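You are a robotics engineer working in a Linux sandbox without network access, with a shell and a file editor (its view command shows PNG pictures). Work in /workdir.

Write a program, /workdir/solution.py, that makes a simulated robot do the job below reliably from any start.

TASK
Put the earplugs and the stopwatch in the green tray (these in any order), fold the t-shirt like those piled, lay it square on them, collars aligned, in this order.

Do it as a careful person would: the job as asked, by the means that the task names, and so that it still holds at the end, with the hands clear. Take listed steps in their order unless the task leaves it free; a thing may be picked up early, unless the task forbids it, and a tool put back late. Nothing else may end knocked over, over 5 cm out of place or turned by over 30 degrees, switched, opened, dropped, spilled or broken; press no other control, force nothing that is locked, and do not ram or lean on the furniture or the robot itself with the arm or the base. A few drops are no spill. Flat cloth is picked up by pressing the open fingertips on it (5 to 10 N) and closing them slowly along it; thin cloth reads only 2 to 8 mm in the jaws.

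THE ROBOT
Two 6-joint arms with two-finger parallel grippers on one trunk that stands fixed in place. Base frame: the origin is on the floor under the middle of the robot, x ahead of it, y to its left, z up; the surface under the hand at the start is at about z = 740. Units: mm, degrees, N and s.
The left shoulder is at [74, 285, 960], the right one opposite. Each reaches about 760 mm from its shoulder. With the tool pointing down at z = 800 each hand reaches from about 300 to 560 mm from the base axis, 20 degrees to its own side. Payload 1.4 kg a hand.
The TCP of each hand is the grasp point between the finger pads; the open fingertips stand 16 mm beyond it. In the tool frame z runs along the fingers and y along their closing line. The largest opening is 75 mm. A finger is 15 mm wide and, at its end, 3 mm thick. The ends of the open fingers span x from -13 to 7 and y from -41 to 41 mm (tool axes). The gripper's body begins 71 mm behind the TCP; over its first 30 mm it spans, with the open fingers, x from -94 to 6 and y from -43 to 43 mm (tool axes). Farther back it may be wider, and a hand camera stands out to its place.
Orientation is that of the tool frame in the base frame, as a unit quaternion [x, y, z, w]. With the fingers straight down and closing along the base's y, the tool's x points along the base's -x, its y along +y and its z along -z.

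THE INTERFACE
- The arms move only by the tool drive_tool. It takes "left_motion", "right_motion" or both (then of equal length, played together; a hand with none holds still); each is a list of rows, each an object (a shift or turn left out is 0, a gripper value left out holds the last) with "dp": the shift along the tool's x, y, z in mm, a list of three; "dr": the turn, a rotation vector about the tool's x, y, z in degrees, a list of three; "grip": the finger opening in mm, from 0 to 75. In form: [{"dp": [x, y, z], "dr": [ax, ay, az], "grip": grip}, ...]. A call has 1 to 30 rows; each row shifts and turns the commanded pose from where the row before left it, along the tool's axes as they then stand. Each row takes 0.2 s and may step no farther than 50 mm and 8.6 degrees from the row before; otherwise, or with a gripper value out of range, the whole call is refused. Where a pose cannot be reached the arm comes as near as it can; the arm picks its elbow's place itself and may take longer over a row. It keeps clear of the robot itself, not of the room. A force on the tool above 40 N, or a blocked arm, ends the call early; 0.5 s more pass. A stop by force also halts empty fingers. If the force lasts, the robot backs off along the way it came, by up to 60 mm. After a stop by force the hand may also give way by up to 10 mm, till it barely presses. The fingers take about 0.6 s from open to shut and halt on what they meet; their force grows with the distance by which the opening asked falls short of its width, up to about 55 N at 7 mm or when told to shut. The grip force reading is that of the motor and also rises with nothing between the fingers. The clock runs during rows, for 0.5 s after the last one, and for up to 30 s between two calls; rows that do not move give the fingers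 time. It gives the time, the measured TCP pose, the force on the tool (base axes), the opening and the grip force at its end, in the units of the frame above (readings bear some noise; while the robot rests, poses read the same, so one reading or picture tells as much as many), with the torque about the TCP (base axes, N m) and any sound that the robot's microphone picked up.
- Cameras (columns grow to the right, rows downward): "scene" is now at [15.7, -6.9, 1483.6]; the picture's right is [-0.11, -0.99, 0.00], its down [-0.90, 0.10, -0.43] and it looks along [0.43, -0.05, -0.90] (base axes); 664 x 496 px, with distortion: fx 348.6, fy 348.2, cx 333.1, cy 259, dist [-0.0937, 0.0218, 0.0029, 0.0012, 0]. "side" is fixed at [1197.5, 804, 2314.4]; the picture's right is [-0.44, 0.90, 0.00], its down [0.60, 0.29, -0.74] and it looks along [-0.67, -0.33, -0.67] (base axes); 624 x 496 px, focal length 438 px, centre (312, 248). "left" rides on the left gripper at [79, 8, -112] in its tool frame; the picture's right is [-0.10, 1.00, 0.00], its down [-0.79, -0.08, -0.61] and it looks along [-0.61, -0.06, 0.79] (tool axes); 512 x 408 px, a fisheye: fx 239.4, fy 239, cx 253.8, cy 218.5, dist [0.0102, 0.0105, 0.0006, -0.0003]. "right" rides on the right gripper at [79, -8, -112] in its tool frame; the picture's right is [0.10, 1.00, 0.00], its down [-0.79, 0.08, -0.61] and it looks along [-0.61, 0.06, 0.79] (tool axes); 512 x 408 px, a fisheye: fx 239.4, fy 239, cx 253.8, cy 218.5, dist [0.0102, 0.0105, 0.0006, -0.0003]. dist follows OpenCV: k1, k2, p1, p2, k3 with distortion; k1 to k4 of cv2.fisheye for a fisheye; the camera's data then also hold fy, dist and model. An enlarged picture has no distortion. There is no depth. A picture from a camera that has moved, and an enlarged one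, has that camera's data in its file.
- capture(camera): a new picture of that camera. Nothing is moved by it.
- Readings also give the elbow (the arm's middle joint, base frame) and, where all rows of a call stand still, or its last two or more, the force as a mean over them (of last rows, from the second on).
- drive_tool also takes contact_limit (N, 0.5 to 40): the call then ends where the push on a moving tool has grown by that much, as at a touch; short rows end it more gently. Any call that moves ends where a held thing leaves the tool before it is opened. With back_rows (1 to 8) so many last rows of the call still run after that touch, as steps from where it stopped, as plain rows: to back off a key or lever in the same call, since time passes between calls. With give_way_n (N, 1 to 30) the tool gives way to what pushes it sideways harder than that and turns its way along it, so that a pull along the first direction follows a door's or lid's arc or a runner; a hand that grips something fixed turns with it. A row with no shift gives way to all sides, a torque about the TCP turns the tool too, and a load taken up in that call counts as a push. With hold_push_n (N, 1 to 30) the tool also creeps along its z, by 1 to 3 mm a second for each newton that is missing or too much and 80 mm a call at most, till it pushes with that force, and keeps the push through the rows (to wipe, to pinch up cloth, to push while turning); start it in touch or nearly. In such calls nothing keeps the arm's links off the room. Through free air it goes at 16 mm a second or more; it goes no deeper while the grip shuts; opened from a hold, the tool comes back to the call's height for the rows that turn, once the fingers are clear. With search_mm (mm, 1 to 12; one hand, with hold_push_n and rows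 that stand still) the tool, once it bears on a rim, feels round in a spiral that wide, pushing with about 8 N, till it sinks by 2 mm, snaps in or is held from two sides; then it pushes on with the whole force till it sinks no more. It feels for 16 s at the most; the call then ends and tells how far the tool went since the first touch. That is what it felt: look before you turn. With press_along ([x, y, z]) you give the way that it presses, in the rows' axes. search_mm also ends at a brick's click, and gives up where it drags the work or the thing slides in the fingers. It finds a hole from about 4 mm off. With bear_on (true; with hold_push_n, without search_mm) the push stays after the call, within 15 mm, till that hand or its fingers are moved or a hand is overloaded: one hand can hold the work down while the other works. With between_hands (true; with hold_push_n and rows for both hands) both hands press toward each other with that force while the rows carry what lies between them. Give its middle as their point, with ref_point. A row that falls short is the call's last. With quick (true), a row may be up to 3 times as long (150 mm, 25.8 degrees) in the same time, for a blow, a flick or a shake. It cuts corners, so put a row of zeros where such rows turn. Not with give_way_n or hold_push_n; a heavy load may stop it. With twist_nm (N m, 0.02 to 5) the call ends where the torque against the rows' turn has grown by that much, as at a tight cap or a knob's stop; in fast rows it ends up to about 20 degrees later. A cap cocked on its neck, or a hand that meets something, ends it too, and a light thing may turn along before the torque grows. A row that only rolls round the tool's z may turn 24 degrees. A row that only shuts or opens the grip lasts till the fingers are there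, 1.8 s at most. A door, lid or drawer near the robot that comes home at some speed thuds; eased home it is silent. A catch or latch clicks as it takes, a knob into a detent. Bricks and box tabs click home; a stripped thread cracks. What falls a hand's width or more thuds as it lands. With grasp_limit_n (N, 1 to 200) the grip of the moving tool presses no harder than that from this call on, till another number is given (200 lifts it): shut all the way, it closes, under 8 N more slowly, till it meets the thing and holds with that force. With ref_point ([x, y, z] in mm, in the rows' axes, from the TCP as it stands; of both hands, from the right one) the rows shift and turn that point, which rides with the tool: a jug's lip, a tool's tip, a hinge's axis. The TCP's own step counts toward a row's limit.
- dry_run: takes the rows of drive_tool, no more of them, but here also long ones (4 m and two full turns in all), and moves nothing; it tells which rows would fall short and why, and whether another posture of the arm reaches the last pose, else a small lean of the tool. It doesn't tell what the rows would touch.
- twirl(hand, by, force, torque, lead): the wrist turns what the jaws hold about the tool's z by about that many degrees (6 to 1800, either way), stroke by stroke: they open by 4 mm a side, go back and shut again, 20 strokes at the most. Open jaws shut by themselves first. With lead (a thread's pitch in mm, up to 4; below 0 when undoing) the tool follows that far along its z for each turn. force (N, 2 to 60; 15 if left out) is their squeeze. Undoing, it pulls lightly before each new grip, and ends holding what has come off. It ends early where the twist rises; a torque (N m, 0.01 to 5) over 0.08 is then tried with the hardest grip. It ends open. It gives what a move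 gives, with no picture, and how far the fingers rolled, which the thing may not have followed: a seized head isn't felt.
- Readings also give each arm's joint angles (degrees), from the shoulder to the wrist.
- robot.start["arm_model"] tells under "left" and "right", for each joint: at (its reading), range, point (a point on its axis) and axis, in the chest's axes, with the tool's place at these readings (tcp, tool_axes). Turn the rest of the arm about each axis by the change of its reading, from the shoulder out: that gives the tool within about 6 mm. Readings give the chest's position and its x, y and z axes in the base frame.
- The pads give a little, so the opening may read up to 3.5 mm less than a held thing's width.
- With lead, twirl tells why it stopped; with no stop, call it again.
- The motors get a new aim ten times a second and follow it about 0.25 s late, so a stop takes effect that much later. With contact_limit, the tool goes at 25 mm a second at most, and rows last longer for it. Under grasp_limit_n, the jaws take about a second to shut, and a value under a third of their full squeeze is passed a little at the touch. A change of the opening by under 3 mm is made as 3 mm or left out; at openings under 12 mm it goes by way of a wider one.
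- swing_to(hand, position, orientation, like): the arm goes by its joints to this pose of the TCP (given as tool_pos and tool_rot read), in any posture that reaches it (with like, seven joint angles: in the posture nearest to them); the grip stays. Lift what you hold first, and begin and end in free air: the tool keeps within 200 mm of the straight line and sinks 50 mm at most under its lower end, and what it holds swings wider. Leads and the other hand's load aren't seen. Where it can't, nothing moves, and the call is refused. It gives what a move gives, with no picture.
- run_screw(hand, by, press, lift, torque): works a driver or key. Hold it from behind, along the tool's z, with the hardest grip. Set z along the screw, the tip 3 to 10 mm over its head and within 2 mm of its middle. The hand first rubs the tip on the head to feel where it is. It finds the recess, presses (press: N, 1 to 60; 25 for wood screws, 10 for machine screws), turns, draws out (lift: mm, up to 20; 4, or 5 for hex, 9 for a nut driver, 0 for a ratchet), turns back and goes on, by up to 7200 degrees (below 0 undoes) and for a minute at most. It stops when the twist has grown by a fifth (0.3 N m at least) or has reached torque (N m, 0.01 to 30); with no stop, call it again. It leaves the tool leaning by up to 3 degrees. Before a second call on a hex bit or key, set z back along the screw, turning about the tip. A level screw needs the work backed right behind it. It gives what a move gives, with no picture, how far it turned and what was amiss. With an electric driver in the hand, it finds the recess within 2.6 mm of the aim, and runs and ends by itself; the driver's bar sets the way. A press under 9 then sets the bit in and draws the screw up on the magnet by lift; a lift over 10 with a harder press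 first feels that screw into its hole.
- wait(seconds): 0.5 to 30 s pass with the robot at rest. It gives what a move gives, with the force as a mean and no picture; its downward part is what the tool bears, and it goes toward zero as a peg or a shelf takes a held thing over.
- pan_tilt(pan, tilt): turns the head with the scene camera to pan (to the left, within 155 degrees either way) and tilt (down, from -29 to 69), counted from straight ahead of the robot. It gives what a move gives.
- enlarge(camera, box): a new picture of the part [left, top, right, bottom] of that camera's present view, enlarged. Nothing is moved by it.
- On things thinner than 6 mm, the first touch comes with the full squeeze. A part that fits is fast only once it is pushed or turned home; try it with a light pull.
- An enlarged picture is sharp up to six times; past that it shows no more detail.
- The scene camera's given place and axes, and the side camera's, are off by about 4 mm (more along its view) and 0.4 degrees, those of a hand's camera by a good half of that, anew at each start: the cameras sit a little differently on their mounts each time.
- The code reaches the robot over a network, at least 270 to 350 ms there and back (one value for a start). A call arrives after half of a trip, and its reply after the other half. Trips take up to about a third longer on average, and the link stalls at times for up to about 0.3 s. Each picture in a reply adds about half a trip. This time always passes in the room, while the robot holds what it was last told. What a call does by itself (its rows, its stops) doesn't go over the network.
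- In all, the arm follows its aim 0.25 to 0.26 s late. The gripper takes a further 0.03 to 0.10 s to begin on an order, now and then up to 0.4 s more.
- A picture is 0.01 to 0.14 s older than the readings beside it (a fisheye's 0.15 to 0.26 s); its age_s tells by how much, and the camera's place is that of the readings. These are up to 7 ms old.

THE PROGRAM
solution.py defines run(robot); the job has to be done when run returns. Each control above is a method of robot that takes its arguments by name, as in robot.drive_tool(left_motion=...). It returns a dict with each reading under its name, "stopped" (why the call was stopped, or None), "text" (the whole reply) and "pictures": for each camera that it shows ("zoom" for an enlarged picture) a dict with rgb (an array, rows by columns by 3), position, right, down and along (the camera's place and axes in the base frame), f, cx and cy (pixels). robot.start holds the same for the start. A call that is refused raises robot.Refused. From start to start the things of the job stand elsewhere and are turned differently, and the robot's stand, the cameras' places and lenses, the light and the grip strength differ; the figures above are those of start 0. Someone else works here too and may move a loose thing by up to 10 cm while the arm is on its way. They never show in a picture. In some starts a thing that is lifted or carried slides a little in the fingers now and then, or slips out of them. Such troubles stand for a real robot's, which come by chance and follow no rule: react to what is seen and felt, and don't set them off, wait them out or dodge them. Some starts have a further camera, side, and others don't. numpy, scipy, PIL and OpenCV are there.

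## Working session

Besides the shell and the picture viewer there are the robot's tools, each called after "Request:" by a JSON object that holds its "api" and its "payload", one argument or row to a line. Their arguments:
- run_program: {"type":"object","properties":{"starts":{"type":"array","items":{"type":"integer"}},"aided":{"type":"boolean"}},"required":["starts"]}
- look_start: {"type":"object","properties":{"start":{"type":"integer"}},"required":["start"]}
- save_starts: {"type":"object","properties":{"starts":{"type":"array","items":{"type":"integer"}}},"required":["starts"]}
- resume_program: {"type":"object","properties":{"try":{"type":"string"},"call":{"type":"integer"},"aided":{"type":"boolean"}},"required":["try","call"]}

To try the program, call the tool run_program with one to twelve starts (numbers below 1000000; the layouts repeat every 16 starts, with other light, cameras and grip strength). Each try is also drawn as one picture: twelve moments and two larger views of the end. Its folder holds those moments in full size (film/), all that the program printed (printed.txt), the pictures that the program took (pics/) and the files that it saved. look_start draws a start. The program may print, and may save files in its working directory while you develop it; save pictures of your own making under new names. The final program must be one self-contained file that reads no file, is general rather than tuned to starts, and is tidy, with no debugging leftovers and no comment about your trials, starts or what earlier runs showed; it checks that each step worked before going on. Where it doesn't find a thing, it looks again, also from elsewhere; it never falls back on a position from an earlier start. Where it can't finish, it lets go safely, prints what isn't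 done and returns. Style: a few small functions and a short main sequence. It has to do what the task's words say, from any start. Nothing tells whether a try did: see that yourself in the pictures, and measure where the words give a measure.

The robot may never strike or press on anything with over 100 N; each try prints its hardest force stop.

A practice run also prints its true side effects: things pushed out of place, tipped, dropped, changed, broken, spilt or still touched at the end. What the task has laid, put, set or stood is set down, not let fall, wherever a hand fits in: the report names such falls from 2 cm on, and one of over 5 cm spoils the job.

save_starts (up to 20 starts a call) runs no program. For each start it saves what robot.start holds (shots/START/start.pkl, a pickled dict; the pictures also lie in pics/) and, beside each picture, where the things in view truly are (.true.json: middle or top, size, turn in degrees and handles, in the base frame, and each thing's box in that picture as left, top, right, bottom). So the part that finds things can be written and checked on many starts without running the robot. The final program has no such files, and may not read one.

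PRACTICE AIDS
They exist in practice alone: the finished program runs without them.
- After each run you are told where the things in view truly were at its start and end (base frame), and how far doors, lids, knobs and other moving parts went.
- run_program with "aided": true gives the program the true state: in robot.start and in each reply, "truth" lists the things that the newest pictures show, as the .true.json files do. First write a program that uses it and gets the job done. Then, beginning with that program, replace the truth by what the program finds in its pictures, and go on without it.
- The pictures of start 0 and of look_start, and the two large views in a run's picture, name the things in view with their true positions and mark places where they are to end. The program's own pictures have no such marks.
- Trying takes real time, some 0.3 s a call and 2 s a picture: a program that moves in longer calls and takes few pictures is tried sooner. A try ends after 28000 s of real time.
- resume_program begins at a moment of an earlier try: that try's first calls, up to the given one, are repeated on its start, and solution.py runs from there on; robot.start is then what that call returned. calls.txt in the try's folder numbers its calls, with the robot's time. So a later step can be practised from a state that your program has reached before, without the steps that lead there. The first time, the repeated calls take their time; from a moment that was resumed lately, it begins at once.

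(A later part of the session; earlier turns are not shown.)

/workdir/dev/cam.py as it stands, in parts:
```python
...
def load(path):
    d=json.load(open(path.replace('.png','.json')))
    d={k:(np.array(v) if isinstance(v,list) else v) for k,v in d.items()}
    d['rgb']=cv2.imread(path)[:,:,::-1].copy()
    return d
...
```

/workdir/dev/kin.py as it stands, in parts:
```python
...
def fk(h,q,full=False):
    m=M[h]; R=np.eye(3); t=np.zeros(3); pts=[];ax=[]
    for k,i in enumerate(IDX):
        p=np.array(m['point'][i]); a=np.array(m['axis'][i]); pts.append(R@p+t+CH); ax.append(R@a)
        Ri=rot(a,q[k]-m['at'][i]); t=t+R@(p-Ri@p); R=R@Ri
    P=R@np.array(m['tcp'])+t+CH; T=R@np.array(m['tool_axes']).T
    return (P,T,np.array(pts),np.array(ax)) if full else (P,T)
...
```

View /workdir/view/a.png

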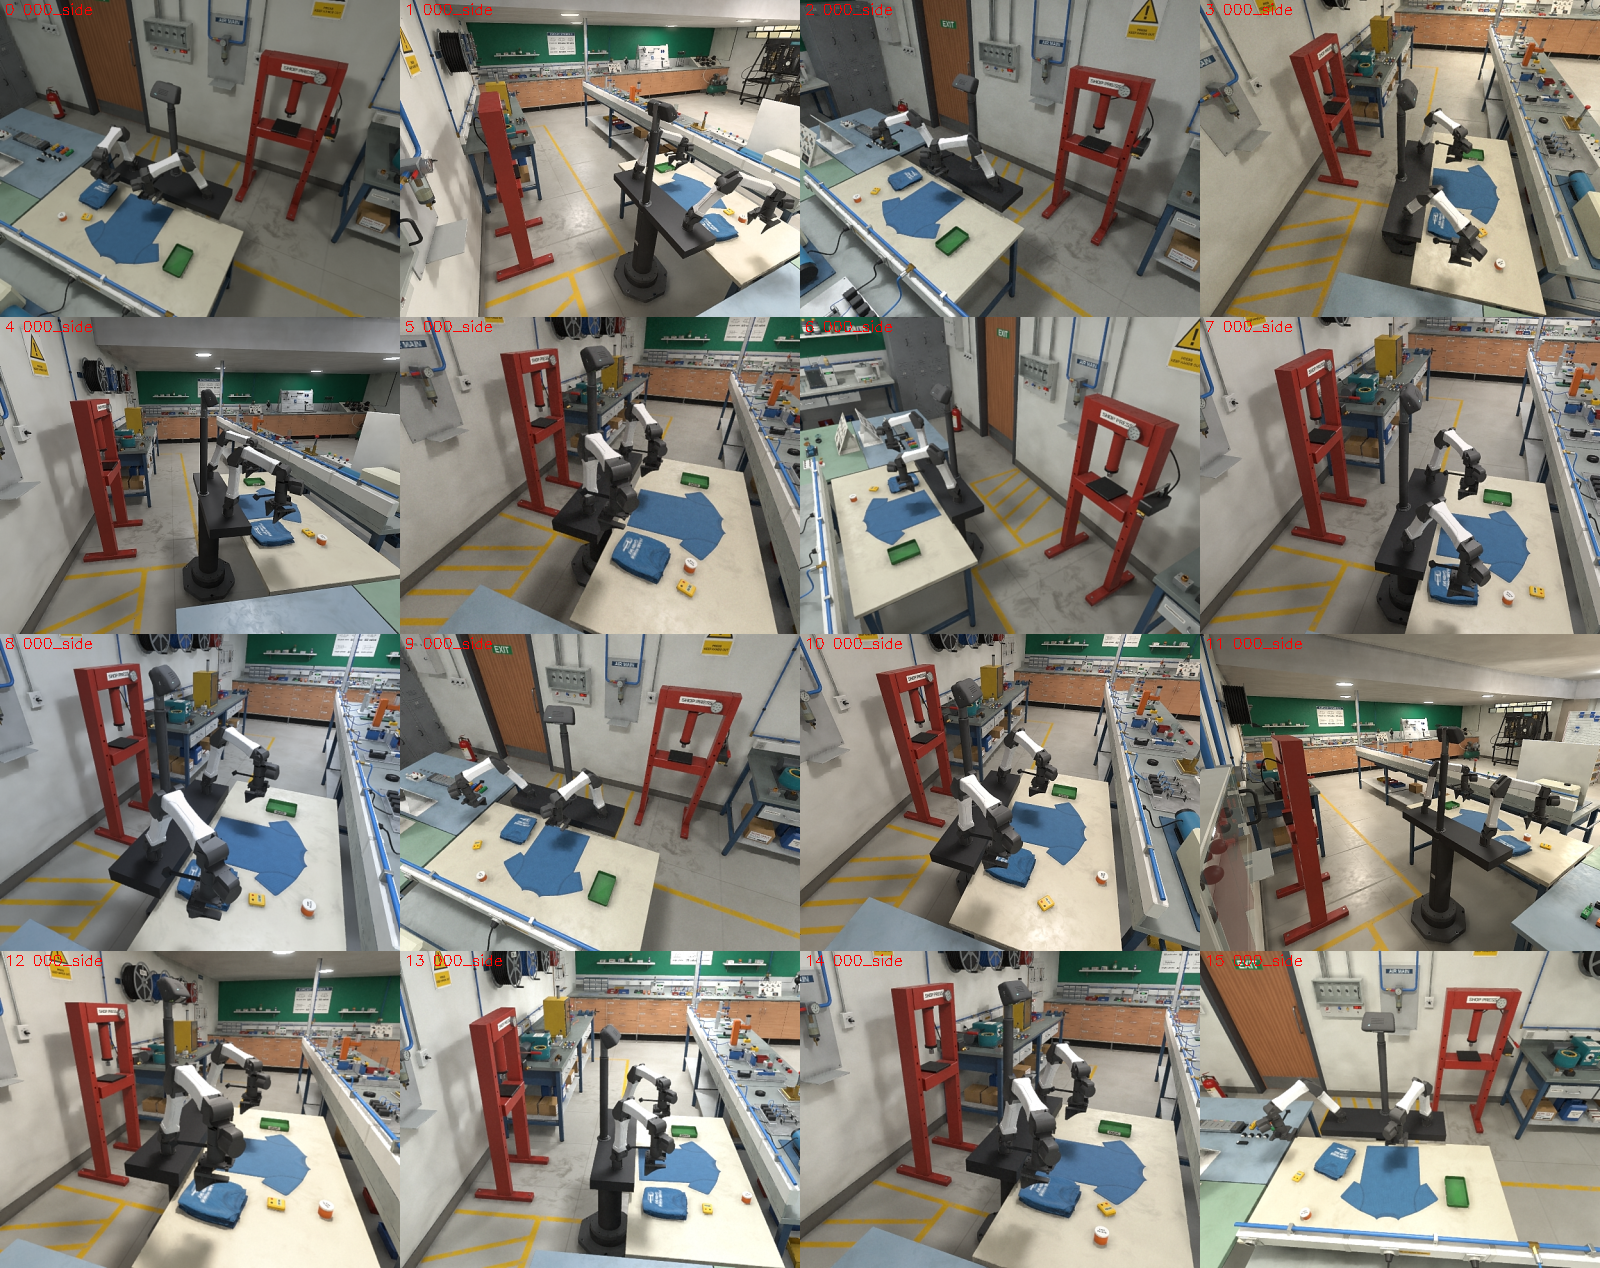

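```bash
cd /workdir/dev; cat > lib.py <<'E'
import time
import numpy as np
import cv2
from scipy.spatial.transform import Rotation as Rot

HANDS = ('left', 'right')
BASE = {'left': np.array([60., 300.]), 'right': np.array([60., -300.])}
TIP = np.array([-3., 0., 16.])
UP = np.array([0., 0., 1.])


def unit(deg):
    return np.array([np.cos(np.radians(deg)), np.sin(np.radians(deg)), 0.])


def azimuth(hand, p):
    d = np.asarray(p)[:2] - BASE[hand]
    return np.degrees(np.arctan2(d[1], d[0]))


def tool(yaw=0, lean=0, toward=None):
    """Fingers down, camera behind (seen along yaw); the fingertips then lean toward a heading."""
    axis = np.cross(unit(yaw if toward is None else toward), UP)
    return Rot.from_rotvec(axis * np.radians(lean)) * Rot.from_euler('yz', [180, yaw], degrees=True)


def joints(hand, tip, rot):
    m = rot.as_matrix()
    w = tip - m @ (TIP + [44., 0., 166.3])
    az = azimuth(hand, w)
    out = unit(az); side = np.cross(UP, out)
    pitch = np.arctan2(-m[2, 2], m[:, 2] @ out)
    d = np.array([(w[:2] - BASE[hand]) @ out[:2] - 20 - 74 * np.cos(pitch), w[2] - 960 + 74 * np.sin(pitch)])
    span = np.linalg.norm(d)
    bend = np.arccos(np.clip((span ** 2 - 264 ** 2 - 252.2 ** 2) / (2 * 264 * 252.2), -1, 1))
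    shoulder = np.arctan2(d[0], d[1]) - np.arctan2(252.2 * np.sin(bend), 264 + 252.2 * np.cos(bend))
    elbow = np.degrees(bend) + 13.76
    wrist = np.degrees(pitch - shoulder) - elbow + 90
    x0 = -out * np.sin(pitch) - UP * np.cos(pitch)
    roll = np.degrees(np.arctan2(np.cross(x0, m[:, 0]) @ m[:, 2], x0 @ m[:, 0]))
    return np.array([az, np.degrees(shoulder), elbow, wrist, np.degrees(np.arcsin(m[:, 2] @ side)), roll]), span


def slack(hand, tip, rot):
    q, span = joints(hand, tip, rot)
    return min(515 - span, 88 - abs(q[3]), 88 - abs(q[4]), 118 - abs(q[5]), 175 - q[2], 118 - q[1])


def reach(hand, tip, yaw, toward=None, least=0, margin=8):
    toward = azimuth(hand, tip) if toward is None else toward
    leans = np.arange(least, 91, 2.)
    room = [slack(hand, np.asarray(tip, float), tool(yaw, a, toward)) for a in leans]
    good = [a for a, r in zip(leans, room) if r > margin]
    return tool(yaw, good[0] if good else leans[int(np.argmax(room))], toward)


class Arms:
    def __init__(self, robot, fresh=True):
        self.robot = robot
        self.last = robot.start
        self.aim = {h: self.pose(h) for h in HANDS}

    def pose(self, h):
        rot = Rot.from_quat(self.last[h + '_tool_rot'])
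        return np.array(self.last[h + '_tool_pos']) + rot.apply(TIP), rot

    def gap(self, h):
        return self.last[h + '_finger_gap']

    def go(self, *stations, step=45, **options):
        """stations: dicts hand -> (tip, rot[, grip]); optional 'step', 'rows'."""
        hands = [h for h in HANDS if any(h in s for s in stations)]
        rows = {h: [] for h in hands}
        for s in stations:
            goal = {h: s.get(h, self.aim[h]) for h in hands}
            goal = {h: (self.aim[h][0] if g[0] is None else np.asarray(g[0], float), self.aim[h][1] if g[1] is None else g[1]) + tuple(g[2:]) for h, g in goal.items()}
            n = s.get('rows', 1)
            for h in hands:
                n = max(n, np.linalg.norm(goal[h][0] - self.aim[h][0]) / s.get('step', step), np.degrees((self.aim[h][1].inv() * goal[h][1]).magnitude()) / 8.4)
            n = int(np.ceil(n - 1e-6))
            for h in hands:
                (p0, r0), (p1, r1) = self.aim[h], goal[h][:2]
                turn = (r0.inv() * r1).as_rotvec() / n
                for i in range(n):
                    ra, rb = r0 * Rot.from_rotvec(turn * i), r0 * Rot.from_rotvec(turn * (i + 1))
                    shift = (p1 - p0) / n - rb.apply(TIP) + ra.apply(TIP)
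                    row = {'dp': ra.inv().apply(shift).tolist(), 'dr': np.degrees(turn).tolist()}
                    if len(goal[h]) > 2 and i == 0:
                        row['grip'] = float(goal[h][2])
                    rows[h].append(row)
                self.aim[h] = (p1, r1)
        total = len(rows[hands[0]])
        for k in range(0, total, 30):
            t = time.time(); t0 = self.last['time_s']
            self.last = self.robot.drive_tool(**{h + '_motion': rows[h][k:k + 30] for h in hands}, **options)
            print('go wall %.0f t %.1f (+%.1f) rows %d' % (time.time() - t, self.last['time_s'], self.last['time_s'] - t0, total), self.last['stopped'] or '', [l for l in self.last['text'].split('\n') if not l.startswith(('left_', 'right_', 'time_s', 'chest', 'head', 'left joints', 'right joints', 'stopped'))] or '')
            if self.last['stopped']:
                for h in hands:
                    self.aim[h] = self.pose(h)
                break
        for h in hands:
            p, r = self.pose(h)
            print('   ', h[0], 'aim', self.aim[h][0].round().astype(int), 'err', (p - self.aim[h][0]).round(1), np.degrees((r * self.aim[h][1].inv()).as_rotvec()).round().astype(int), 'F', self.last[h + '_force'], 'gap', self.gap(h), 'q', np.delete(self.last[h + '_joint angles'], 2).round().astype(int))
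        return self.last['stopped']


def project(pic, points):
    d = np.asarray(points, float) - pic['position']
    x, y, z = d @ pic['right'], d @ pic['down'], d @ pic['along']
    k = pic.get('dist')
    if pic.get('model') == 'fisheye':
        r = np.hypot(x, y) + 1e-9
        t = np.arctan2(r, z)
        s = t * (1 + k[0] * t ** 2 + k[1] * t ** 4 + k[2] * t ** 6 + k[3] * t ** 8) / r
        u, v = x * s, y * s
    else:
        u, v = x / z, y / z
        if k is not None:
            r2 = u * u + v * v
            s = 1 + k[0] * r2 + k[1] * r2 ** 2 + k[4] * r2 ** 3
            u, v = u * s + 2 * k[2] * u * v + k[3] * (r2 + 2 * u * u), v * s + k[2] * (r2 + 2 * v * v) + 2 * k[3] * u * v
    return np.stack([pic['f'] * u + pic['cx'], pic.get('fy', pic['f']) * v + pic['cy']], -1)


def zoom(robot, pic, name, lo, hi):
    pts = np.array([[x, y, z] for x in (lo[0], hi[0]) for y in (lo[1], hi[1]) for z in (lo[2], hi[2])])
    uv = project(pic, pts); h, w = pic['rgb'].shape[:2]
    a = np.clip(uv.min(0), 0, [w, h]); b = np.clip(uv.max(0), 0, [w, h])
    return robot.enlarge(camera=name, box=[int(a[0]), int(a[1]), int(b[0]), int(b[1])])['pictures']['zoom']

PARK = {'left': (np.array([250., 550, 930]), tool(50)), 'right': (np.array([220., -620, 930]), tool(-60))}
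E
python3 - <<'E'
from lib import *
import kin
for h in HANDS:
  for q in ([10,30,90,40,70,30],[-30,60,50,20,120,-50]):
    P,T=kin.fk(h,q); R=Rot.from_matrix(T)
    print(joints(h,P+R.apply(TIP),R))
print(tool(30,20).as_matrix().round(2),kin.tool(30,20).round(2))
E
```

```text
(array([ -9.99432803,  30.00585319,  89.99846316,  39.99866308,
       -19.99745249, -29.99104442]), np.float64(406.1742453006886))
(array([30.00252681, 60.01114335, 49.94631272, 20.0392837 , 30.00394843,
       50.0076045 ]), np.float64(490.68905716818915))
(array([10.00200575, 29.99936663, 89.99329332, 40.01838326, 20.00303761,
       29.99783961]), np.float64(406.1886110925195))
(array([-29.99616508,  60.03667028,  49.92186571,  20.05282833,
       -29.99693066, -49.99676992]), np.float64(490.7232283288621))
[[-0.81 -0.5   0.3 ]
 [-0.47  0.87  0.17]
 [-0.34 -0.   -0.94]] [[-0.81 -0.5   0.3 ]
 [-0.47  0.87  0.17]
 [-0.34 -0.   -0.94]]
```

```bash
cd /workdir/dev; python3 - <<'E'
import re
s=open('lib.py').read()
a=s.index('def joints'); b=s.index('class Arms')
s=s[:a]+'''HULL = np.array([(x, y, z) for x in (62, 96) for y in (-24, 24) for z in (-128, -96)]
                + [(x, y, z) for x in (-94, 6) for y in (-46, 46) for z in (-71, -105)]
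                + [(-44 + 38 * np.cos(a), 38 * np.sin(a), -166) for a in np.arange(8) * np.pi / 4]) - TIP


def slack(hand, tip, m):
    """Room to the joint limits (degrees, or mm of reach) for tool axes m (n x 3 x 3)."""
    w = tip - m @ (TIP + [44., 0., 166.3])
    r = np.linalg.norm(w[:, :2] - BASE[hand], axis=1)
    out = np.c_[(w[:, :2] - BASE[hand]) / r[:, None], 0 * r]
    x, z = m[:, :, 0], m[:, :, 2]
    pitch = np.arctan2(-z[:, 2], (z * out).sum(1))
    a, b = r - 20 - 74 * np.cos(pitch), w[:, 2] - 960 + 74 * np.sin(pitch)
    span = np.hypot(a, b)
    bend = np.arccos(np.clip((span ** 2 - 264 ** 2 - 252.2 ** 2) / (2 * 264 * 252.2), -1, 1))
    shoulder = np.arctan2(a, b) - np.arctan2(252.2 * np.sin(bend), 264 + 252.2 * np.cos(bend))
    wrist = np.degrees(pitch - shoulder - bend) + 76.2
    x0 = -out * np.sin(pitch)[:, None] - UP * np.cos(pitch)[:, None]
    roll = np.degrees(np.arccos(np.clip((x0 * x).sum(1), -1, 1)))
    sway = np.degrees(np.arcsin(np.abs((z * np.cross(UP, out)).sum(1)).clip(0, 1)))
    return np.min([(516 - span) * .7, 88 - np.abs(wrist), 88 - sway, 118 - roll, 161 - np.degrees(bend)], axis=0)


def clearance(tip, m, floor=740):
    p = tip + np.einsum('nij,kj->nki', m, HULL)
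    plate = np.max([p[..., 0] - 152, np.abs(p[..., 1]) - 410, p[..., 2] - 893, 825 - p[..., 2]], axis=0)
    return np.minimum(plate, p[..., 2] - floor).min(1)


def posture(hand, tip, yaw, level=False, twist=1., either=False, margin=8):
    """Least turned tool that reaches tip; with level, both fingertips are equally high."""
    turns = np.arange(-180, 180, 5.) if either else np.arange(-90, 91, 5.)
    leans = np.arange(-44, 45, 2.) if level else np.arange(0, 91, 2.)
    towards = [0.] if level else np.arange(-60, 61, 20.)
    t, a, d = (g.ravel() for g in np.meshgrid(turns, leans, towards))
    heading = np.radians(yaw + t if level else azimuth(hand, tip) + d)
    axis = np.c_[np.sin(heading), -np.cos(heading), 0 * a] * np.radians(a)[:, None]
    rots = Rot.from_rotvec(axis) * Rot.from_euler('yz', np.c_[180 + 0 * t, yaw + t], degrees=True)
    m = rots.as_matrix()
    tip = np.asarray(tip, float)
    short = np.maximum(margin - slack(hand, tip, m), 0) + np.maximum(10 - clearance(tip, m), 0)
    off = np.abs((t + 90) % 180 - 90) + np.abs(t) / 100 if either else np.abs(t)
    i = int(np.argmin(20 * short + np.hypot(twist * off, a)))
    print('      posture', hand, tip.round(), 'yaw', yaw + t[i], 'lean', a[i], d[i], 'short', round(short[i], 1))
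    return rots[i]


def heading(rot):
    y = rot.as_matrix()[:, 1]
    return np.degrees(np.arctan2(-y[0], y[1]))


'''+s[b:]
open('lib.py','w').write(s)
E
python3 - <<'E'
from lib import *
for x0 in (184,234):
 for yc in (-70,-20,80):
  print(x0,yc)
  for s,far,near in ((1,'left','right'),(-1,'right','left')):
    t=time.time()
    r=posture(far,[x0+372,yc+s*250,742],0,True); posture(far,[x0+372,yc-s*40,750],heading(r))
    r=posture(near,[x0+35,yc+s*170,742],0,True,either=True); posture(near,[x0+35,yc+s*40,750],heading(r))
print(time.time()-t)
E
```

```text
184 -70
      posture left [556. 180. 742.] yaw 0.0 lean 8.0 0.0 short 0.0
      posture left [ 556. -110.  750.] yaw 10.0 lean 34.0 0.0 short 0.0
      posture right [219. 100. 742.] yaw 0.0 lean -20.0 0.0 short 0.0
      posture right [219. -30. 750.] yaw 0.0 lean 44.0 60.0 short 0.0
      posture right [ 556. -320.  742.] yaw 0.0 lean 4.0 0.0 short 0.0
      posture right [556. -30. 750.] yaw 0.0 lean 18.0 0.0 short 0.0
      posture left [ 219. -240.  742.] yaw 40.0 lean -22.0 0.0 short 0.0
      posture left [ 219. -110.  750.] yaw 50.0 lean 20.0 -60.0 short 0.0
184 -20
      posture left [556. 230. 742.] yaw 0.0 lean 6.0 0.0 short 0.0
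      posture left [556. -60. 750.] yaw 0.0 lean 28.0 0.0 short 0.0
      posture right [219. 150. 742.] yaw -5.0 lean -20.0 0.0 short 0.0
      posture right [219.  20. 750.] yaw 0.0 lean 38.0 60.0 short 0.0
      posture right [ 556. -270.  742.] yaw 0.0 lean 4.0 0.0 short 0.0
      posture right [556.  20. 750.] yaw 0.0 lean 24.0 0.0 short 0.0
      posture left [ 219. -190.  742.] yaw 25.0 lean -22.0 0.0 short 0.0
      posture left [219. -60. 750.] yaw 40.0 lean 26.0 -60.0 short 0.0
184 80
      posture left [556. 330. 742.] yaw 0.0 lean 4.0 0.0 short 0.0
      posture left [556.  40. 750.] yaw 0.0 lean 18.0 -20.0 short 0.0
      posture right [219. 250. 742.] yaw -45.0 lean -24.0 0.0 short 0.0
      posture right [219. 120. 750.] yaw -50.00000000000001 lean 18.0 60.0 short 0.1
      posture right [ 556. -170.  742.] yaw 0.0 lean 8.0 0.0 short 0.0
      posture right [556. 120. 750.] yaw -5.0 lean 36.0 0.0 short 0.0
      posture left [219. -90. 742.] yaw 0.0 lean -20.0 0.0 short 0.0
      posture left [219.  40. 750.] yaw -5.0 lean 44.0 -60.0 short 0.0
234 -70
      posture left [606. 180. 742.] yaw 0.0 lean 18.0 0.0 short 0.0
      posture left [ 606. -110.  750.] yaw 0.0 lean 46.0 0.0 short 0.0
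      posture right [269. 100. 742.] yaw 0.0 lean 0.0 0.0 short 0.0
      posture right [269. -30. 750.] yaw 0.0 lean 0.0 -60.0 short 0.0
      posture right [ 606. -320.  742.] yaw 0.0 lean 16.0 0.0 short 0.0
      posture right [606. -30. 750.] yaw 0.0 lean 28.0 0.0 short 0.0
      posture left [ 269. -240.  742.] yaw -15.0 lean 38.0 0.0 short 0.5
      posture left [ 269. -110.  750.] yaw -15.000000000000002 lean 0.0 -60.0 short 0.0
234 -20
      posture left [606. 230. 742.] yaw 0.0 lean 16.0 0.0 short 0.0
      posture left [606. -60. 750.] yaw 0.0 lean 38.0 0.0 short 0.0
      posture right [269. 150. 742.] yaw 0.0 lean 0.0 0.0 short 0.0
      posture right [269.  20. 750.] yaw 0.0 lean 0.0 -60.0 short 0.0
      posture right [ 606. -270.  742.] yaw 0.0 lean 16.0 0.0 short 0.0
      posture right [606.  20. 750.] yaw 0.0 lean 34.0 0.0 short 0.0
      posture left [ 269. -190.  742.] yaw -180.0 lean 0.0 0.0 short 0.0
      posture left [269. -60. 750.] yaw -175.0 lean 0.0 -60.0 short 0.0
234 80
      posture left [606. 330. 742.] yaw 0.0 lean 16.0 0.0 short 0.0
      posture left [606.  40. 750.] yaw 10.0 lean 26.0 0.0 short 0.0
      posture right [269. 250. 742.] yaw 15.0 lean 38.0 0.0 short 0.5
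      posture right [269. 120. 750.] yaw 15.000000000000002 lean 0.0 -60.0 short 0.0
      posture right [ 606. -170.  742.] yaw 0.0 lean 18.0 0.0 short 0.0
      posture right [606. 120. 750.] yaw 0.0 lean 48.0 0.0 short 0.0
      posture left [269. -90. 742.] yaw 0.0 lean 0.0 0.0 short 0.0
      posture left [269.  40. 750.] yaw 0.0 lean 0.0 -60.0 short 0.0
0.39006924629211426
```

```bash
cd /workdir/dev; python3 - <<'E'
s=open('lib.py').read()
a=s.index('def posture'); b=s.index('def heading')
s=s[:a]+'''def pick(hand, tip, rots, cost, margin=8, floor=740):
    m = rots.as_matrix()
    tip = np.asarray(tip, float)
    short = np.maximum(margin - slack(hand, tip, m), 0) + np.maximum(10 - clearance(tip, m, floor), 0)
    i = int(np.argmin(20 * short + cost))
    if short[i] > 0:
        print('      SHORT', hand, tip.round(), round(short[i], 1))
    return rots[i]


def level(hand, tip, yaw, twist=1., either=False, **kw):
    """Posture with both fingertips equally high, closing across yaw as nearly as can be."""
    t, a = (g.ravel() for g in np.meshgrid(np.arange(-180, 180, 5.) if either else np.arange(-90, 91, 5.), np.arange(-44, 61, 2.)))
    off = np.abs((t + 90) % 180 - 90) + np.abs(t) / 100 if either else np.abs(t)
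    return pick(hand, tip, Rot.from_euler('yz', np.c_[180 - a, yaw + t], degrees=True), np.hypot(twist * off, a), **kw)


_g = np.array(np.meshgrid(np.arange(-90, 91, 6.), np.arange(-90, 91, 6.), np.arange(-60, 61, 15.))).reshape(3, -1).T
NEAR = Rot.from_rotvec(np.c_[_g[:, :2], 0 * _g[:, 2]], degrees=True) * Rot.from_euler('z', _g[:, 2:], degrees=True)
NEAR_COST = np.linalg.norm(_g, axis=1)


def near(hand, tip, like, **kw):
    """Posture that reaches tip and is least turned from like."""
    return pick(hand, tip, NEAR * like, NEAR_COST, **kw)


def tell(rot):
    z = rot.as_matrix()[:, 2]
    return 'yaw %.0f lean %.0f toward %.0f' % (heading(rot), np.degrees(np.arccos(-z[2].clip(-1, 1))), np.degrees(np.arctan2(z[1], z[0])))


'''+s[b:]
open('lib.py','w').write(s)
E
cat > e1.py <<'E'

def shirt_frame(truth):
    things = truth['things'] if isinstance(truth, dict) else truth
    c = np.array([t for t in things if 'own_corners' in t][0]['own_corners'])
    o = (c[0] + c[1]) / 2
    v = (c[1] - c[0]) * [1, 1, 0]; v /= np.linalg.norm(v)
    u = np.cross(v, UP)
    return lambda a, b, z=0: o + u * a + v * b + UP * z


def pinch(a, spots, opening, depth):
    a.go({h: (p + UP * 70, r, opening) for h, (p, r) in spots.items()}, {h: (p + UP * 15, r) for h, (p, r) in spots.items()} | {'step': 30})
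    fix = {h: (a.aim[h][0] - a.pose(h)[0]) * [1, 1, 0] * .7 for h in spots}
    a.go({h: (p + fix[h] - UP * depth[h], r) for h, (p, r) in spots.items()} | {'step': 15})
    a.go(*[{h: (a.aim[h][0] - UP * .3 * (i + 1), None, g) for h in spots} for i, g in enumerate(np.linspace(opening, 0, 6)[1:])])


def run(robot):
    a = Arms(robot)
    S = shirt_frame(robot.start['truth'])
    key = robot.start['head pan, tilt'][0]
    opening, uh, inset, hyaw, us = {-6.4: (40, 70, 25, 0, 372), -4.6: (40, 35, 10, 90, 372), 11.7: (40, 70, 10, 0, 372), -2.3: (28, 50, 12, 45, 350)}[key]
    robot.pan_tilt(pan=0, tilt=62)
    side = robot.start['pictures']['side']
    def look():
        zoom(robot, side, 'side', S(-10, -290, 0) , S(520, 290, 100))
    for s, far, nearh in ((1, 'left', 'right'), (-1, 'right', 'left')):
        vs = 275 - (386 - us) * .53 - inset - 5
        vh = 182 - inset
        spots = {far: (S(us, s * vs), level(far, S(us, s * vs), 2)), nearh: (S(uh, s * vh), level(nearh, S(uh, s * vh), 2 + s * hyaw))}
        ends = {far: S(us, s * (2 * 103 - vs), 10), nearh: S(uh, s * (2 * 103 - vh), 10)}
        rots = {h: near(h, ends[h], spots[h][1]) for h in spots}
        print({h: (tell(spots[h][1]), tell(rots[h])) for h in spots})
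        a.go({h: (p + UP * 130, near(h, p + UP * 130, r)) for h, (p, r) in spots.items()})
        pinch(a, spots, opening, {h: 10 + .05 * np.linalg.norm(spots[h][0][:2] - BASE[h]) for h in spots})
        robot.capture(camera=far); robot.capture(camera=nearh)
        path = []
        for f, z in ((0.02, .15), (.15, .5), (.35, .8), (.55, .8), (.8, .5), (1, 0)):
            st = {'step': 30}
            for h, (p, r) in spots.items():
                d = np.linalg.norm(ends[h] - p) / 2
                st[h] = (p + (ends[h] - p) * f + UP * z * d, r * Rot.from_rotvec((r.inv() * rots[h]).as_rotvec() * min(1, f * 1.1)))
            path.append(st)
        a.go(*path)
        look(); robot.capture(camera=far); robot.capture(camera=nearh)
        a.go({h: (a.aim[h][0] + UP, None, 45) for h in spots} | {'rows': 2}, {h: (a.aim[h][0] + UP * 100, near(h, a.aim[h][0] + UP * 100, a.aim[h][1])) for h in spots},
             {'left': (np.array([330., 330, 900]), tool(0)), 'right': (np.array([330., -330, 900]), tool(0))})
        look(); robot.capture(camera='scene')
E
cat lib.py e1.py > ../solution.py
cat > fake.py <<'E'
"""Kinematic stand-in for the robot, to catch crashes before a real try."""
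import sys,pickle,json,numpy as np,importlib.util
from scipy.spatial.transform import Rotation as Rot
class Fake:
    class Refused(Exception): pass
    def __init__(s,i):
        s.start=pickle.load(open(f'/workdir/shots/{i}/start.pkl','rb'))
        s.start['truth']=json.load(open(f'/workdir/shots/{i}/pics/000_scene.true.json'))['things']
        s.r=dict(s.start); s.r['text']=''
    def drive_tool(s,**k):
        s.r=dict(s.r)
        for h in ('left','right'):
            rows=k.get(h+'_motion')
            if not rows: continue
            assert len(rows)<=30
            p=np.array(s.r[h+'_tool_pos']);R=Rot.from_quat(s.r[h+'_tool_rot'])
            for r in rows:
                dp=r.get('dp',[0,0,0]);dr=r.get('dr',[0,0,0])
                assert np.linalg.norm(dp)<=50 and (np.linalg.norm(dr)<=8.6 or (abs(dr[0])+abs(dr[1])<1e-6 and abs(dr[2])<=24)),r
                p=p+R.apply(dp);R=R*Rot.from_rotvec(dr,degrees=True)
                if 'grip' in r: assert 0<=r['grip']<=75; s.r[h+'_finger_gap']=max(r['grip'],4)
            s.r[h+'_tool_pos']=p.tolist();s.r[h+'_tool_rot']=R.as_quat().tolist(); n=len(rows)
        s.r['time_s']+=.85+.2*n
        return s.r
    def pan_tilt(s,**k): return s.r
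    def wait(s,**k): return s.r
    def dry_run(s,**k): return s.r
    def capture(s,camera): return s.r
    def enlarge(s,camera,box): return dict(s.r,pictures={'zoom':s.start['pictures'][camera]})
if __name__=='__main__':
    sp=importlib.util.spec_from_file_location('sol','/workdir/solution.py');m=importlib.util.module_from_spec(sp);sp.loader.exec_module(m)
    for i in sys.argv[1:]:
        print('==',i); f=Fake(int(i)); m.run(f); print('T',f.r['time_s'])
E
python3 fake.py 0 2 9 15 | grep -v '^    [lr]\|^go'
```

```text
== 0
{'left': ('yaw 2 lean 6 toward 2', 'yaw -2 lean 35 toward -30'), 'right': ('yaw 2 lean 8 toward -178', 'yaw 2 lean 8 toward -178')}
{'right': ('yaw 2 lean 6 toward 2', 'yaw 3 lean 19 toward 19'), 'left': ('yaw 47 lean 22 toward -133', 'yaw 47 lean 22 toward -133')}
T 32.0
== 2
{'left': ('yaw 2 lean 4 toward 2', 'yaw -3 lean 37 toward -40'), 'right': ('yaw 92 lean 0 toward 92', 'yaw 92 lean 0 toward 92')}
{'right': ('yaw 2 lean 6 toward 2', 'yaw 3 lean 19 toward 19'), 'left': ('yaw -88 lean 22 toward -88', 'yaw -88 lean 22 toward -88')}
T 34.8
== 9
{'left': ('yaw 2 lean 2 toward 2', 'yaw 1 lean 18 toward -40'), 'right': ('yaw -48 lean 24 toward 132', 'yaw -48 lean 24 toward 132')}
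{'right': ('yaw 2 lean 10 toward 2', 'yaw 6 lean 39 toward 28'), 'left': ('yaw 2 lean 2 toward -178', 'yaw 2 lean 8 toward -179')}
T 34.4
== 15
{'left': ('yaw 2 lean 0 toward 2', 'yaw 1 lean 13 toward -27'), 'right': ('yaw 77 lean 20 toward 77', 'yaw 77 lean 20 toward 77')}
{'right': ('yaw 2 lean 6 toward 2', 'yaw 6 lean 35 toward 31'), 'left': ('yaw -48 lean 6 toward 132', 'yaw -48 lean 11 toward 156')}
T 33.8
```

Request:
{"api": "run_program", "payload": {
  "starts": [0,2,9,15],
  "aided": true
}}

```text
start 0: the program ran to its end; ended at 32 s after 27 calls; force stops 0; side effects: none; picture: runs/003_start0/film.png
truly, at the start (base frame, mm): earplugs middle [576.0, -532.0, 762.0], turned -110.0 degrees; odds tray top [505.0, 320.0, 744.0], turned 0.0 degrees; stopwatch middle [500.0, -392.0, 750.0], turned 13.0 degrees; blue t-shirt middle [444.0, -70.0, 742.0], its own corners (two of the hem, then the upper outer ends) [[191.0, -261.0, 742.0], [178.0, 103.0, 742.0], [561.0, 209.0, 743.0], [580.0, -340.0, 743.0]], the middle of its top edge [668.0, -62.0, 742.0], 100% lying open; folded blue t-shirt middle [303.0, -453.0, 771.0], turned -89.0 degrees; folded blue t-shirt middle [312.0, -460.0, 750.0], turned -91.0 degrees; green tray middle [505.0, 320.0, 757.0], turned 0.0 degrees
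truly, at the end (base frame, mm): earplugs middle [576.0, -532.0, 762.0], turned -110.0 degrees; odds tray top [505.0, 320.0, 744.0], turned 0.0 degrees; stopwatch middle [500.0, -392.0, 750.0], turned 13.0 degrees; blue t-shirt middle [436.0, -84.0, 745.0], its own corners (two of the hem, then the upper outer ends) [[182.0, -235.0, 742.0], [188.0, 10.0, 762.0], [577.0, -55.0, 760.0], [571.0, -310.0, 741.0]], the middle of its top edge [653.0, -32.0, 742.0], 74% lying open; folded blue t-shirt middle [303.0, -453.0, 771.0], turned -89.0 degrees; green tray middle [505.0, 320.0, 757.0], turned 0.0 degrees; folded blue t-shirt middle [312.0, -460.0, 750.0], turned -91.0 degrees
ow 1 (row 1: the arm would meet the other arm; short by 32.0 mm and 3.0 degrees)', 'right hand out of reach, approached as far as the arm can: row 1 (row 1: the arm would meet the other arm; short by 10.0 mm and 0.0 degrees)']
    l aim [ 260 -233  872] err [298.4 127.8 -13.4] [ 10 -63 -33] F [-3.8, 3.4, -1.7] gap 44.6 q [39 60 48 32 97 39]
    r aim [ 565 -303  872] err [-309.7  278.1  -49.2] [ 0 20  0] F [-1.4, -1.4, -0.8] gap 44.4 q [47 32 98 56 84 45]
go wall 2 t 21.7 (+1.4) rows 4  ['left hand out of reach, approached as far as the arm can: row 2 (row 2: the arm is stretched; short by 28.0 mm and 3.0 degrees)']
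    l aim [ 260 -233  757] err [328.3 115.5  99.1] [  7 -64 -35] F [-3.5, 3.3, 0.7] gap 39.8 q [ 39  75  19  44 100  39]
    r aim [ 565 -303  757] err [-319.1  278.7   16.3] [-1 19  0] F [-0.3, 0.7, 0.7] gap 39.6 q [46 40 99 50 81 44]
go wall 16 t 23.6 (+1.9) rows 21  ['left hand out of reach, approached as far as the arm can: row 5 (row 5: the arm would meet the other arm; short by 13.0 mm and 0.0 degrees)', 'right hand out of reach, approached as far as the arm can: row 5 (row 5: the arm would meet the other arm; short by 12.0 mm and 0.0 degrees)']
    l aim [  30 -314  704] err [535.2 213.7  70.7] [  8 -59 -36] F [6.3, -5.4, -2.2] gap 39.8 q [ 39  70  46  27 100  39]
    r aim [ 788 -498  707] err [-511.   436.3   44. ] [ 0 20  0] F [-1.9, -0.6, 1.3] gap 39.6 q [38 44 99 48 81 36]
go wall 28 t 25.6 (+2.0) rows 5  
    l aim [  30 -314  702] err [535.7 214.2  70.1] [  9 -60 -36] F [4.8, -3.4, -0.9] gap 0.0 q [ 39  69  48  25 100  39]
    r aim [ 788 -498  705] err [-508.7  437.1   43.1] [ 0 19  0] F [-0.5, 0.0, 1.0] gap 0.0 q [38 44 99 47 81 36]
go wall 11 t 28.0 (+2.4) rows 24  ['left hand out of reach, approached as far as the arm can: row 3 (row 3: the arm is stretched; short by 18.0 mm and 0.0 degrees)']
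    l aim [ 256 -125  752] err [335.5   5.9 109. ] [  7 -65 -34] F [-4.8, 4.4, -0.7] gap 0.0 q [ 39  73  24  40 100  39]
    r aim [555 -34 752] err [-324.5   19.3   12.8] [-7 31  2] F [2.3, 1.4, -1.0] gap 0.0 q [49 42 99 49 80 45]
go wall 12 t 31.4 (+3.4) rows 16  ['left hand out of reach, approached as far as the arm can: row 1 (row 1: the arm would meet the other arm; short by 9.0 mm and 2.0 degrees)']
    l aim [330 330 900] err [ 258.7 -446.2  -42.5] [-19 -39   4] F [-3.4, 2.7, 0.4] gap 45.5 q [ 39  73  23  42 100  39]
    r aim [ 330 -330  900] err [-101.4  314.7 -134.7] [-1 14  2] F [1.3, 1.2, -2.4] gap 45.3 q [49 42 99 49 80 46]

start 2: the program ran to its end; ended at 41 s after 27 calls; force stops 0; side effects: none; picture: runs/003_start2/film.png
truly, at the start (base frame, mm): earplugs middle [679.0, -493.0, 762.0], turned -138.0 degrees; odds tray top [505.0, 320.0, 744.0], turned 0.0 degrees; stopwatch middle [545.0, -482.0, 750.0], turned -63.0 degrees; blue t-shirt middle [444.0, -70.0, 742.0], its own corners (two of the hem, then the upper outer ends) [[191.0, -261.0, 742.0], [178.0, 103.0, 742.0], [561.0, 209.0, 743.0], [580.0, -340.0, 743.0]], the middle of its top edge [668.0, -62.0, 742.0], 100% lying open; folded blue t-shirt middle [316.0, -426.0, 771.0], turned -98.0 degrees; folded blue t-shirt middle [325.0, -442.0, 750.0], turned -101.0 degrees
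truly, at the end (base frame, mm): earplugs middle [679.0, -493.0, 762.0], turned -138.0 degrees; odds tray top [505.0, 320.0, 744.0], turned 0.0 degrees; stopwatch middle [545.0, -482.0, 750.0], turned -63.0 degrees; blue t-shirt middle [429.0, -105.0, 745.0], its own corners (two of the hem, then the upper outer ends) [[196.0, -282.0, 742.0], [186.0, -50.0, 754.0], [561.0, -83.0, 765.0], [591.0, -303.0, 741.0]], the middle of its top edge [638.0, -16.0, 742.0], 70% lying open; folded blue t-shirt middle [316.0, -426.0, 771.0], turned -98.0 degrees; folded blue t-shirt middle [325.0, -442.0, 750.0], turned -101.0 degrees
14: the arm would meet the other arm; short by 6.0 mm and 0.0 degrees)']
    l aim [ 226 -250  872] err [10.6 26.6  7.7] [0 0 5] F [-2.7, 6.6, -1.0] gap 45.6 q [ 70  48  58  46  84 -11]
    r aim [ 565 -318  872] err [-16.2 -27.9  10.5] [-1 -1 -1] F [-7.5, -0.1, -1.2] gap 44.5 q [-5 49 52 65 90 -6]
go wall 2 t 29.8 (+1.3) rows 4  ['left hand out of reach, approached as far as the arm can: row 2 (row 2: the arm would meet the other arm; short by 30.0 mm and 3.0 degrees)', 'right hand out of reach, approached as far as the arm can: row 2 (row 2: the arm would meet the other arm; short by 20.0 mm and 2.0 degrees)']
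    l aim [ 226 -250  757] err [ 8.3 30.9 88.2] [-2  1  5] F [-2.2, 6.5, -1.4] gap 40.5 q [ 70  53  56  48  84 -11]
    r aim [ 565 -318  757] err [-19.9 -26.4  79.2] [ 0 -2 -1] F [-7.1, 0.7, -0.7] gap 39.4 q [-5 57 49 66 90 -6]
go wall 2 t 31.0 (+1.2) rows 4  ['left hand out of reach, approached as far as the arm can: row 1 (row 1: the arm would meet the other arm; short by 8.0 mm and 0.0 degrees)', 'right hand out of reach, approached as far as the arm can: row 1 (row 1: the arm would meet the other arm; short by 8.0 mm and 0.0 degrees)']
    l aim [ 220 -271  703] err [ 13.9  51.7 142.1] [-2  1  5] F [-2.8, 6.4, 0.2] gap 40.5 q [ 70  53  55  48  84 -11]
    r aim [ 579 -300  707] err [-30.7 -43.4 131.3] [ 0 -2 -1] F [-5.5, 0.2, -0.9] gap 39.4 q [-5 57 48 66 90 -6]
go wall 3 t 33.0 (+2.0) rows 5  
    l aim [ 220 -271  702] err [ 14.1  50.9 141.5] [-2  1  5] F [-2.1, 6.3, -0.6] gap 0.0 q [ 70  54  55  48  84 -11]
    r aim [ 579 -300  705] err [-30.6 -42.6 133.1] [ 0 -2 -1] F [-2.9, 0.0, 0.7] gap 0.0 q [-5 57 48 66 90 -5]
go wall 5 t 36.5 (+3.5) rows 18  ['right hand out of reach, approached as far as the arm can: row 8 (row 8: joint 4 at its end (1 is at the shoulder); short by 9.0 mm and 0.0 degrees)']
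    l aim [ 221 -112  752] err [ 11.6 -55.8 165.7] [-2  0  5] F [1.6, -5.3, 1.1] gap 0.0 q [ 68  38  65  54  84 -14]
    r aim [555 -19 752] err [ -12.8 -259.6  204.2] [-5  5 -1] F [1.8, 0.0, -0.6] gap 0.0 q [ 2 53 29 85 89  1]
go wall 4 t 40.4 (+3.9) rows 16  ['right hand out of reach, approached as far as the arm can: row 3 (row 3: joint 4 at its end (1 is at the shoulder); short by 31.0 mm and 2.0 degrees)']
    l aim [330 330 900] err [ -96.9 -496.2   44.2] [-18 -19 -82] F [-0.5, -0.3, -0.9] gap 45.2 q [ 68  38  59  60  83 -14]
    r aim [ 330 -330  900] err [212.8  51.7  59.9] [  1 -14   1] F [1.1, -0.1, -0.9] gap 44.9 q [ 2 52 29 85 89  1]

start 9: the program ran to its end; ended at 43 s after 27 calls; force stops 0; side effects: lab tee is still touched; picture: runs/003_start9/film.png
truly, at the start (base frame, mm): earplugs middle [708.0, -242.0, 762.0], turned -101.0 degrees; odds tray top [505.0, 470.0, 744.0], turned 0.0 degrees; stopwatch middle [533.0, -452.0, 750.0], turned 119.0 degrees; blue t-shirt middle [444.0, 80.0, 742.0], its own corners (two of the hem, then the upper outer ends) [[191.0, -111.0, 742.0], [178.0, 253.0, 742.0], [561.0, 359.0, 743.0], [580.0, -190.0, 743.0]], the middle of its top edge [668.0, 88.0, 742.0], 100% lying open; folded blue t-shirt middle [307.0, -261.0, 771.0], turned -84.0 degrees; folded blue t-shirt middle [321.0, -264.0, 750.0], turned -87.0 degrees; plug-on coil middle [162.0, -860.0, 753.0], turned -90.0 degrees
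truly, at the end (base frame, mm): earplugs middle [708.0, -242.0, 762.0], turned -101.0 degrees; odds tray top [505.0, 470.0, 744.0], turned 0.0 degrees; stopwatch middle [533.0, -452.0, 750.0], turned 119.0 degrees; blue t-shirt middle [438.0, 67.0, 747.0], its own corners (two of the hem, then the upper outer ends) [[181.0, -42.0, 753.0], [202.0, 130.0, 757.0], [565.0, 59.0, 761.0], [566.0, 80.0, 755.0]], the middle of its top edge [658.0, 95.0, 742.0], 56% lying open; folded blue t-shirt middle [307.0, -261.0, 771.0], turned -84.0 degrees; folded blue t-shirt middle [321.0, -264.0, 750.0], turned -87.0 degrees; green tray middle [505.0, 470.0, 757.0], turned 0.0 degrees
go wall 54 t 23.2 (+5.8) rows 15  ['the right forearm leant on something, up to 5 N']
    l aim [330 330 900] err [ 3.2 -4.8 -6.5] [-1  0  2] F [2.3, -1.2, -0.2] gap 45.4 q [ -5  11 108  60  89  -4]
    r aim [ 330 -330  900] err [-4.7  4.  -7.2] [ 1  2 -3] F [1.3, -0.4, -1.2] gap 45.6 q [ -6  12 108  62  89  -3]
{'right': ('yaw 2 lean 10 toward 2', 'yaw 6 lean 39 toward 28'), 'left': ('yaw 2 lean 2 toward -178', 'yaw 2 lean 8 toward -179')}
go wall 5 t 27.4 (+4.2) rows 10  ['the left forearm leant on something, up to 7 N']
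    l aim [261 -98 872] err [5.3 8.8 1.1] [ 0 -1 -1] F [-2.6, 5.3, -1.4] gap 45.4 q [57 47 60 74 89 58]
    r aim [ 565 -168  872] err [ 7.  -4.6 10.8] [ 1 -3  0] F [-6.2, -3.5, -1.3] gap 45.6 q [14 54 44 64 93 12]
go wall 3 t 29.1 (+1.7) rows 4  ['the right forearm leant on something, up to 14 N']
    l aim [261 -98 757] err [ 1.   3.6 10.2] [0 0 0] F [0.4, -0.2, 0.7] gap 40.3 q [58 54 71 56 88 60]
    r aim [ 565 -168  757] err [ 0.7 -4.6 17.8] [0 0 0] F [-0.4, -1.3, 0.8] gap 40.5 q [14 68 41 61 92 12]
go wall 14 t 30.8 (+1.7) rows 4  ["left hand out of reach, approached as far as the arm can: row 4 (row 4: the arm would meet the robot's body; short by 10.0 mm and 0.0 degrees)"]
    l aim [ 260 -101  710] err [ 5.4 -0.8 35.1] [-1 -1  0] F [-0.2, 2.4, 8.7] gap 40.3 q [58 57 72 52 88 60]
    r aim [ 565 -165  706] err [ 4.9 -4.6 37.3] [ 0 -1  0] F [-5.5, -2.6, 8.7] gap 40.3 q [14 71 43 55 92 12]
go wall 40 t 33.4 (+2.6) rows 5  
    l aim [ 260 -101  708] err [ 3.3 13.7 36.1] [ 2  0 -1] F [1.1, 4.9, 9.9] gap 0.0 q [58 57 72 54 90 59]
    r aim [ 565 -165  704] err [10.3  2.7 39. ] [ 1 -2  0] F [-3.9, -1.0, 8.8] gap 1.5 q [15 71 43 54 92 12]
go wall 63 t 38.8 (+5.4) rows 18  ['right hand out of reach, approached as far as the arm can: row 18 (row 18: the arm would meet the other arm; short by 23.0 mm and 1.0 degrees)']
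    l aim [256  40 752] err [-2.6  3.2  9.4] [2 0 0] F [1.3, -2.7, -0.8] gap 0.0 q [ 45  38 105  44  85  47]
    r aim [555 131 752] err [ -5.2 -19.5  18.2] [-1  2  1] F [-4.1, -4.2, 0.7] gap 1.5 q [40 70 45 29 97 36]
go wall 24 t 42.3 (+3.5) rows 17  ['left hand out of reach, approached as far as the arm can: row 3 (row 3: the arm would meet the other arm; short by 4.0 mm and 0.0 degrees)']
    l aim [330 330 900] err [ -76.9 -286.7 -117.6] [1 8 2] F [-1.3, -0.1, -1.1] gap 45.4 q [ 45  34 105  47  85  47]
    r aim [ 330 -330  900] err [ 223.   444.1 -120.9] [ 17 -33   1] F [6.4, 5.9, -1.8] gap 44.7 q [40 70 45 29 98 36]

start 15: the program ran to its end; ended at 32 s after 27 calls; force stops 0; side effects: none; picture: runs/003_start15/film.png
truly, at the start (base frame, mm): earplugs middle [689.0, -348.0, 762.0], turned 107.0 degrees; odds tray top [505.0, 470.0, 744.0], turned 0.0 degrees; stopwatch middle [464.0, -489.0, 750.0], turned 71.0 degrees; blue t-shirt middle [444.0, 80.0, 742.0], its own corners (two of the hem, then the upper outer ends) [[191.0, -111.0, 742.0], [178.0, 253.0, 742.0], [561.0, 359.0, 743.0], [580.0, -190.0, 743.0]], the middle of its top edge [668.0, 88.0, 742.0], 100% lying open; folded blue t-shirt middle [335.0, -284.0, 771.0], turned -107.0 degrees; folded blue t-shirt middle [341.0, -295.0, 750.0], turned -110.0 degrees; plug-on coil middle [162.0, -860.0, 753.0], turned -90.0 degrees; plug-on coil middle [162.0, -915.0, 753.0], turned -82.0 degrees
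truly, at the end (base frame, mm): earplugs middle [689.0, -348.0, 762.0], turned 107.0 degrees; odds tray top [505.0, 470.0, 744.0], turned 0.0 degrees; stopwatch middle [464.0, -489.0, 750.0], turned 71.0 degrees; blue t-shirt middle [444.0, 80.0, 742.0], its own corners (two of the hem, then the upper outer ends) [[191.0, -111.0, 742.0], [178.0, 253.0, 742.0], [561.0, 359.0, 743.0], [580.0, -190.0, 743.0]], the middle of its top edge [668.0, 88.0, 742.0], 100% lying open; green tray middle [505.0, 470.0, 757.0], turned 0.0 degrees
, approached as far as the arm can: row 1 (row 1: the arm would meet the other arm; short by 28.0 mm and 3.0 degrees)', 'the left forearm leant on something, up to 4 N']
    l aim [241 -97 757] err [279.6 371.2 143.2] [-3 -9 47] F [-1.5, 0.7, 0.3] gap 28.3 q [ 3 57 34 86 91  2]
    r aim [ 543 -155  757] err [-315.   340.   189.9] [ 13 -14  71] F [-1.5, -4.7, -0.9] gap 27.8 q [70 43 50 63 87 -3]
go wall 3 t 21.8 (+1.1) rows 22  ['left hand out of reach, approached as far as the arm can: row 1 (row 1: the arm would meet the other arm; short by 10.0 mm and 0.0 degrees)', 'right hand out of reach, approached as far as the arm can: row 1 (row 1: the arm would meet the other arm; short by 8.0 mm and 0.0 degrees)', 'the right forearm leant on something, up to 9 N']
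    l aim [  45 -357  710] err [475.6 631.8 187. ] [-3 -9 47] F [-3.8, 2.2, -0.7] gap 28.3 q [ 3 58 33 86 91  2]
    r aim [ 763 -393  707] err [-535.2  573.3  239.8] [ 12 -12  71] F [-2.9, -7.8, -2.7] gap 27.8 q [70 44 48 66 87 -3]
go wall 5 t 23.8 (+2.0) rows 5  ['the left forearm leant on something, up to 10 N']
    l aim [  45 -357  709] err [475.9 632.8 188.1] [-3 -9 48] F [-0.1, 0.9, -0.1] gap 0.0 q [ 3 58 34 86 91  3]
    r aim [ 763 -393  705] err [-535.8  571.5  241.8] [ 11 -12  71] F [-2.1, -6.1, -1.6] gap 0.0 q [70 45 47 67 87 -3]
go wall 6 t 27.4 (+3.6) rows 26  ['left hand out of reach, approached as far as the arm can: row 9 (row 9: joint 4 at its end (1 is at the shoulder); short by 19.0 mm and 0.0 degrees)', "right hand out of reach, approached as far as the arm can: row 9 (row 9: the arm would meet the robot's body; short by 26.0 mm and 0.0 degrees)", 'the right forearm leant on something, up to 8 N']
    l aim [236  37 752] err [242.  455.4 172.3] [  1 -16  48] F [-4.4, -2.0, -1.0] gap 0.0 q [-22  54  35  87  91 -22]
    r aim [533 116 752] err [-508.6  -27.6  178.3] [-20  -1  70] F [-0.9, 3.4, 1.3] gap 0.0 q [96 16 94 50 96 20]
go wall 4 t 30.8 (+3.4) rows 16  ['left hand out of reach, approached as far as the arm can: row 3 (row 3: joint 4 at its end (1 is at the shoulder); short by 29.0 mm and 0.0 degrees)', "right hand out of reach, approached as far as the arm can: row 3 (row 3: the arm would meet the robot's body; short by 26.0 mm and 2.0 degrees)"]
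    l aim [330 330 900] err [147.  161.5  24.1] [ 3 -4  0] F [0.4, 0.8, 0.5] gap 44.6 q [-22  54  35  87  91 -23]
    r aim [ 330 -330  900] err [-305.   419.2   30.6] [ 14 -17  74] F [1.3, 2.2, -1.6] gap 45.3 q [96 16 94 50 96 21]
```

```bash
ls /workdir/runs
```

```text
002_start4
003_start0
003_start15
003_start2
003_start9
```

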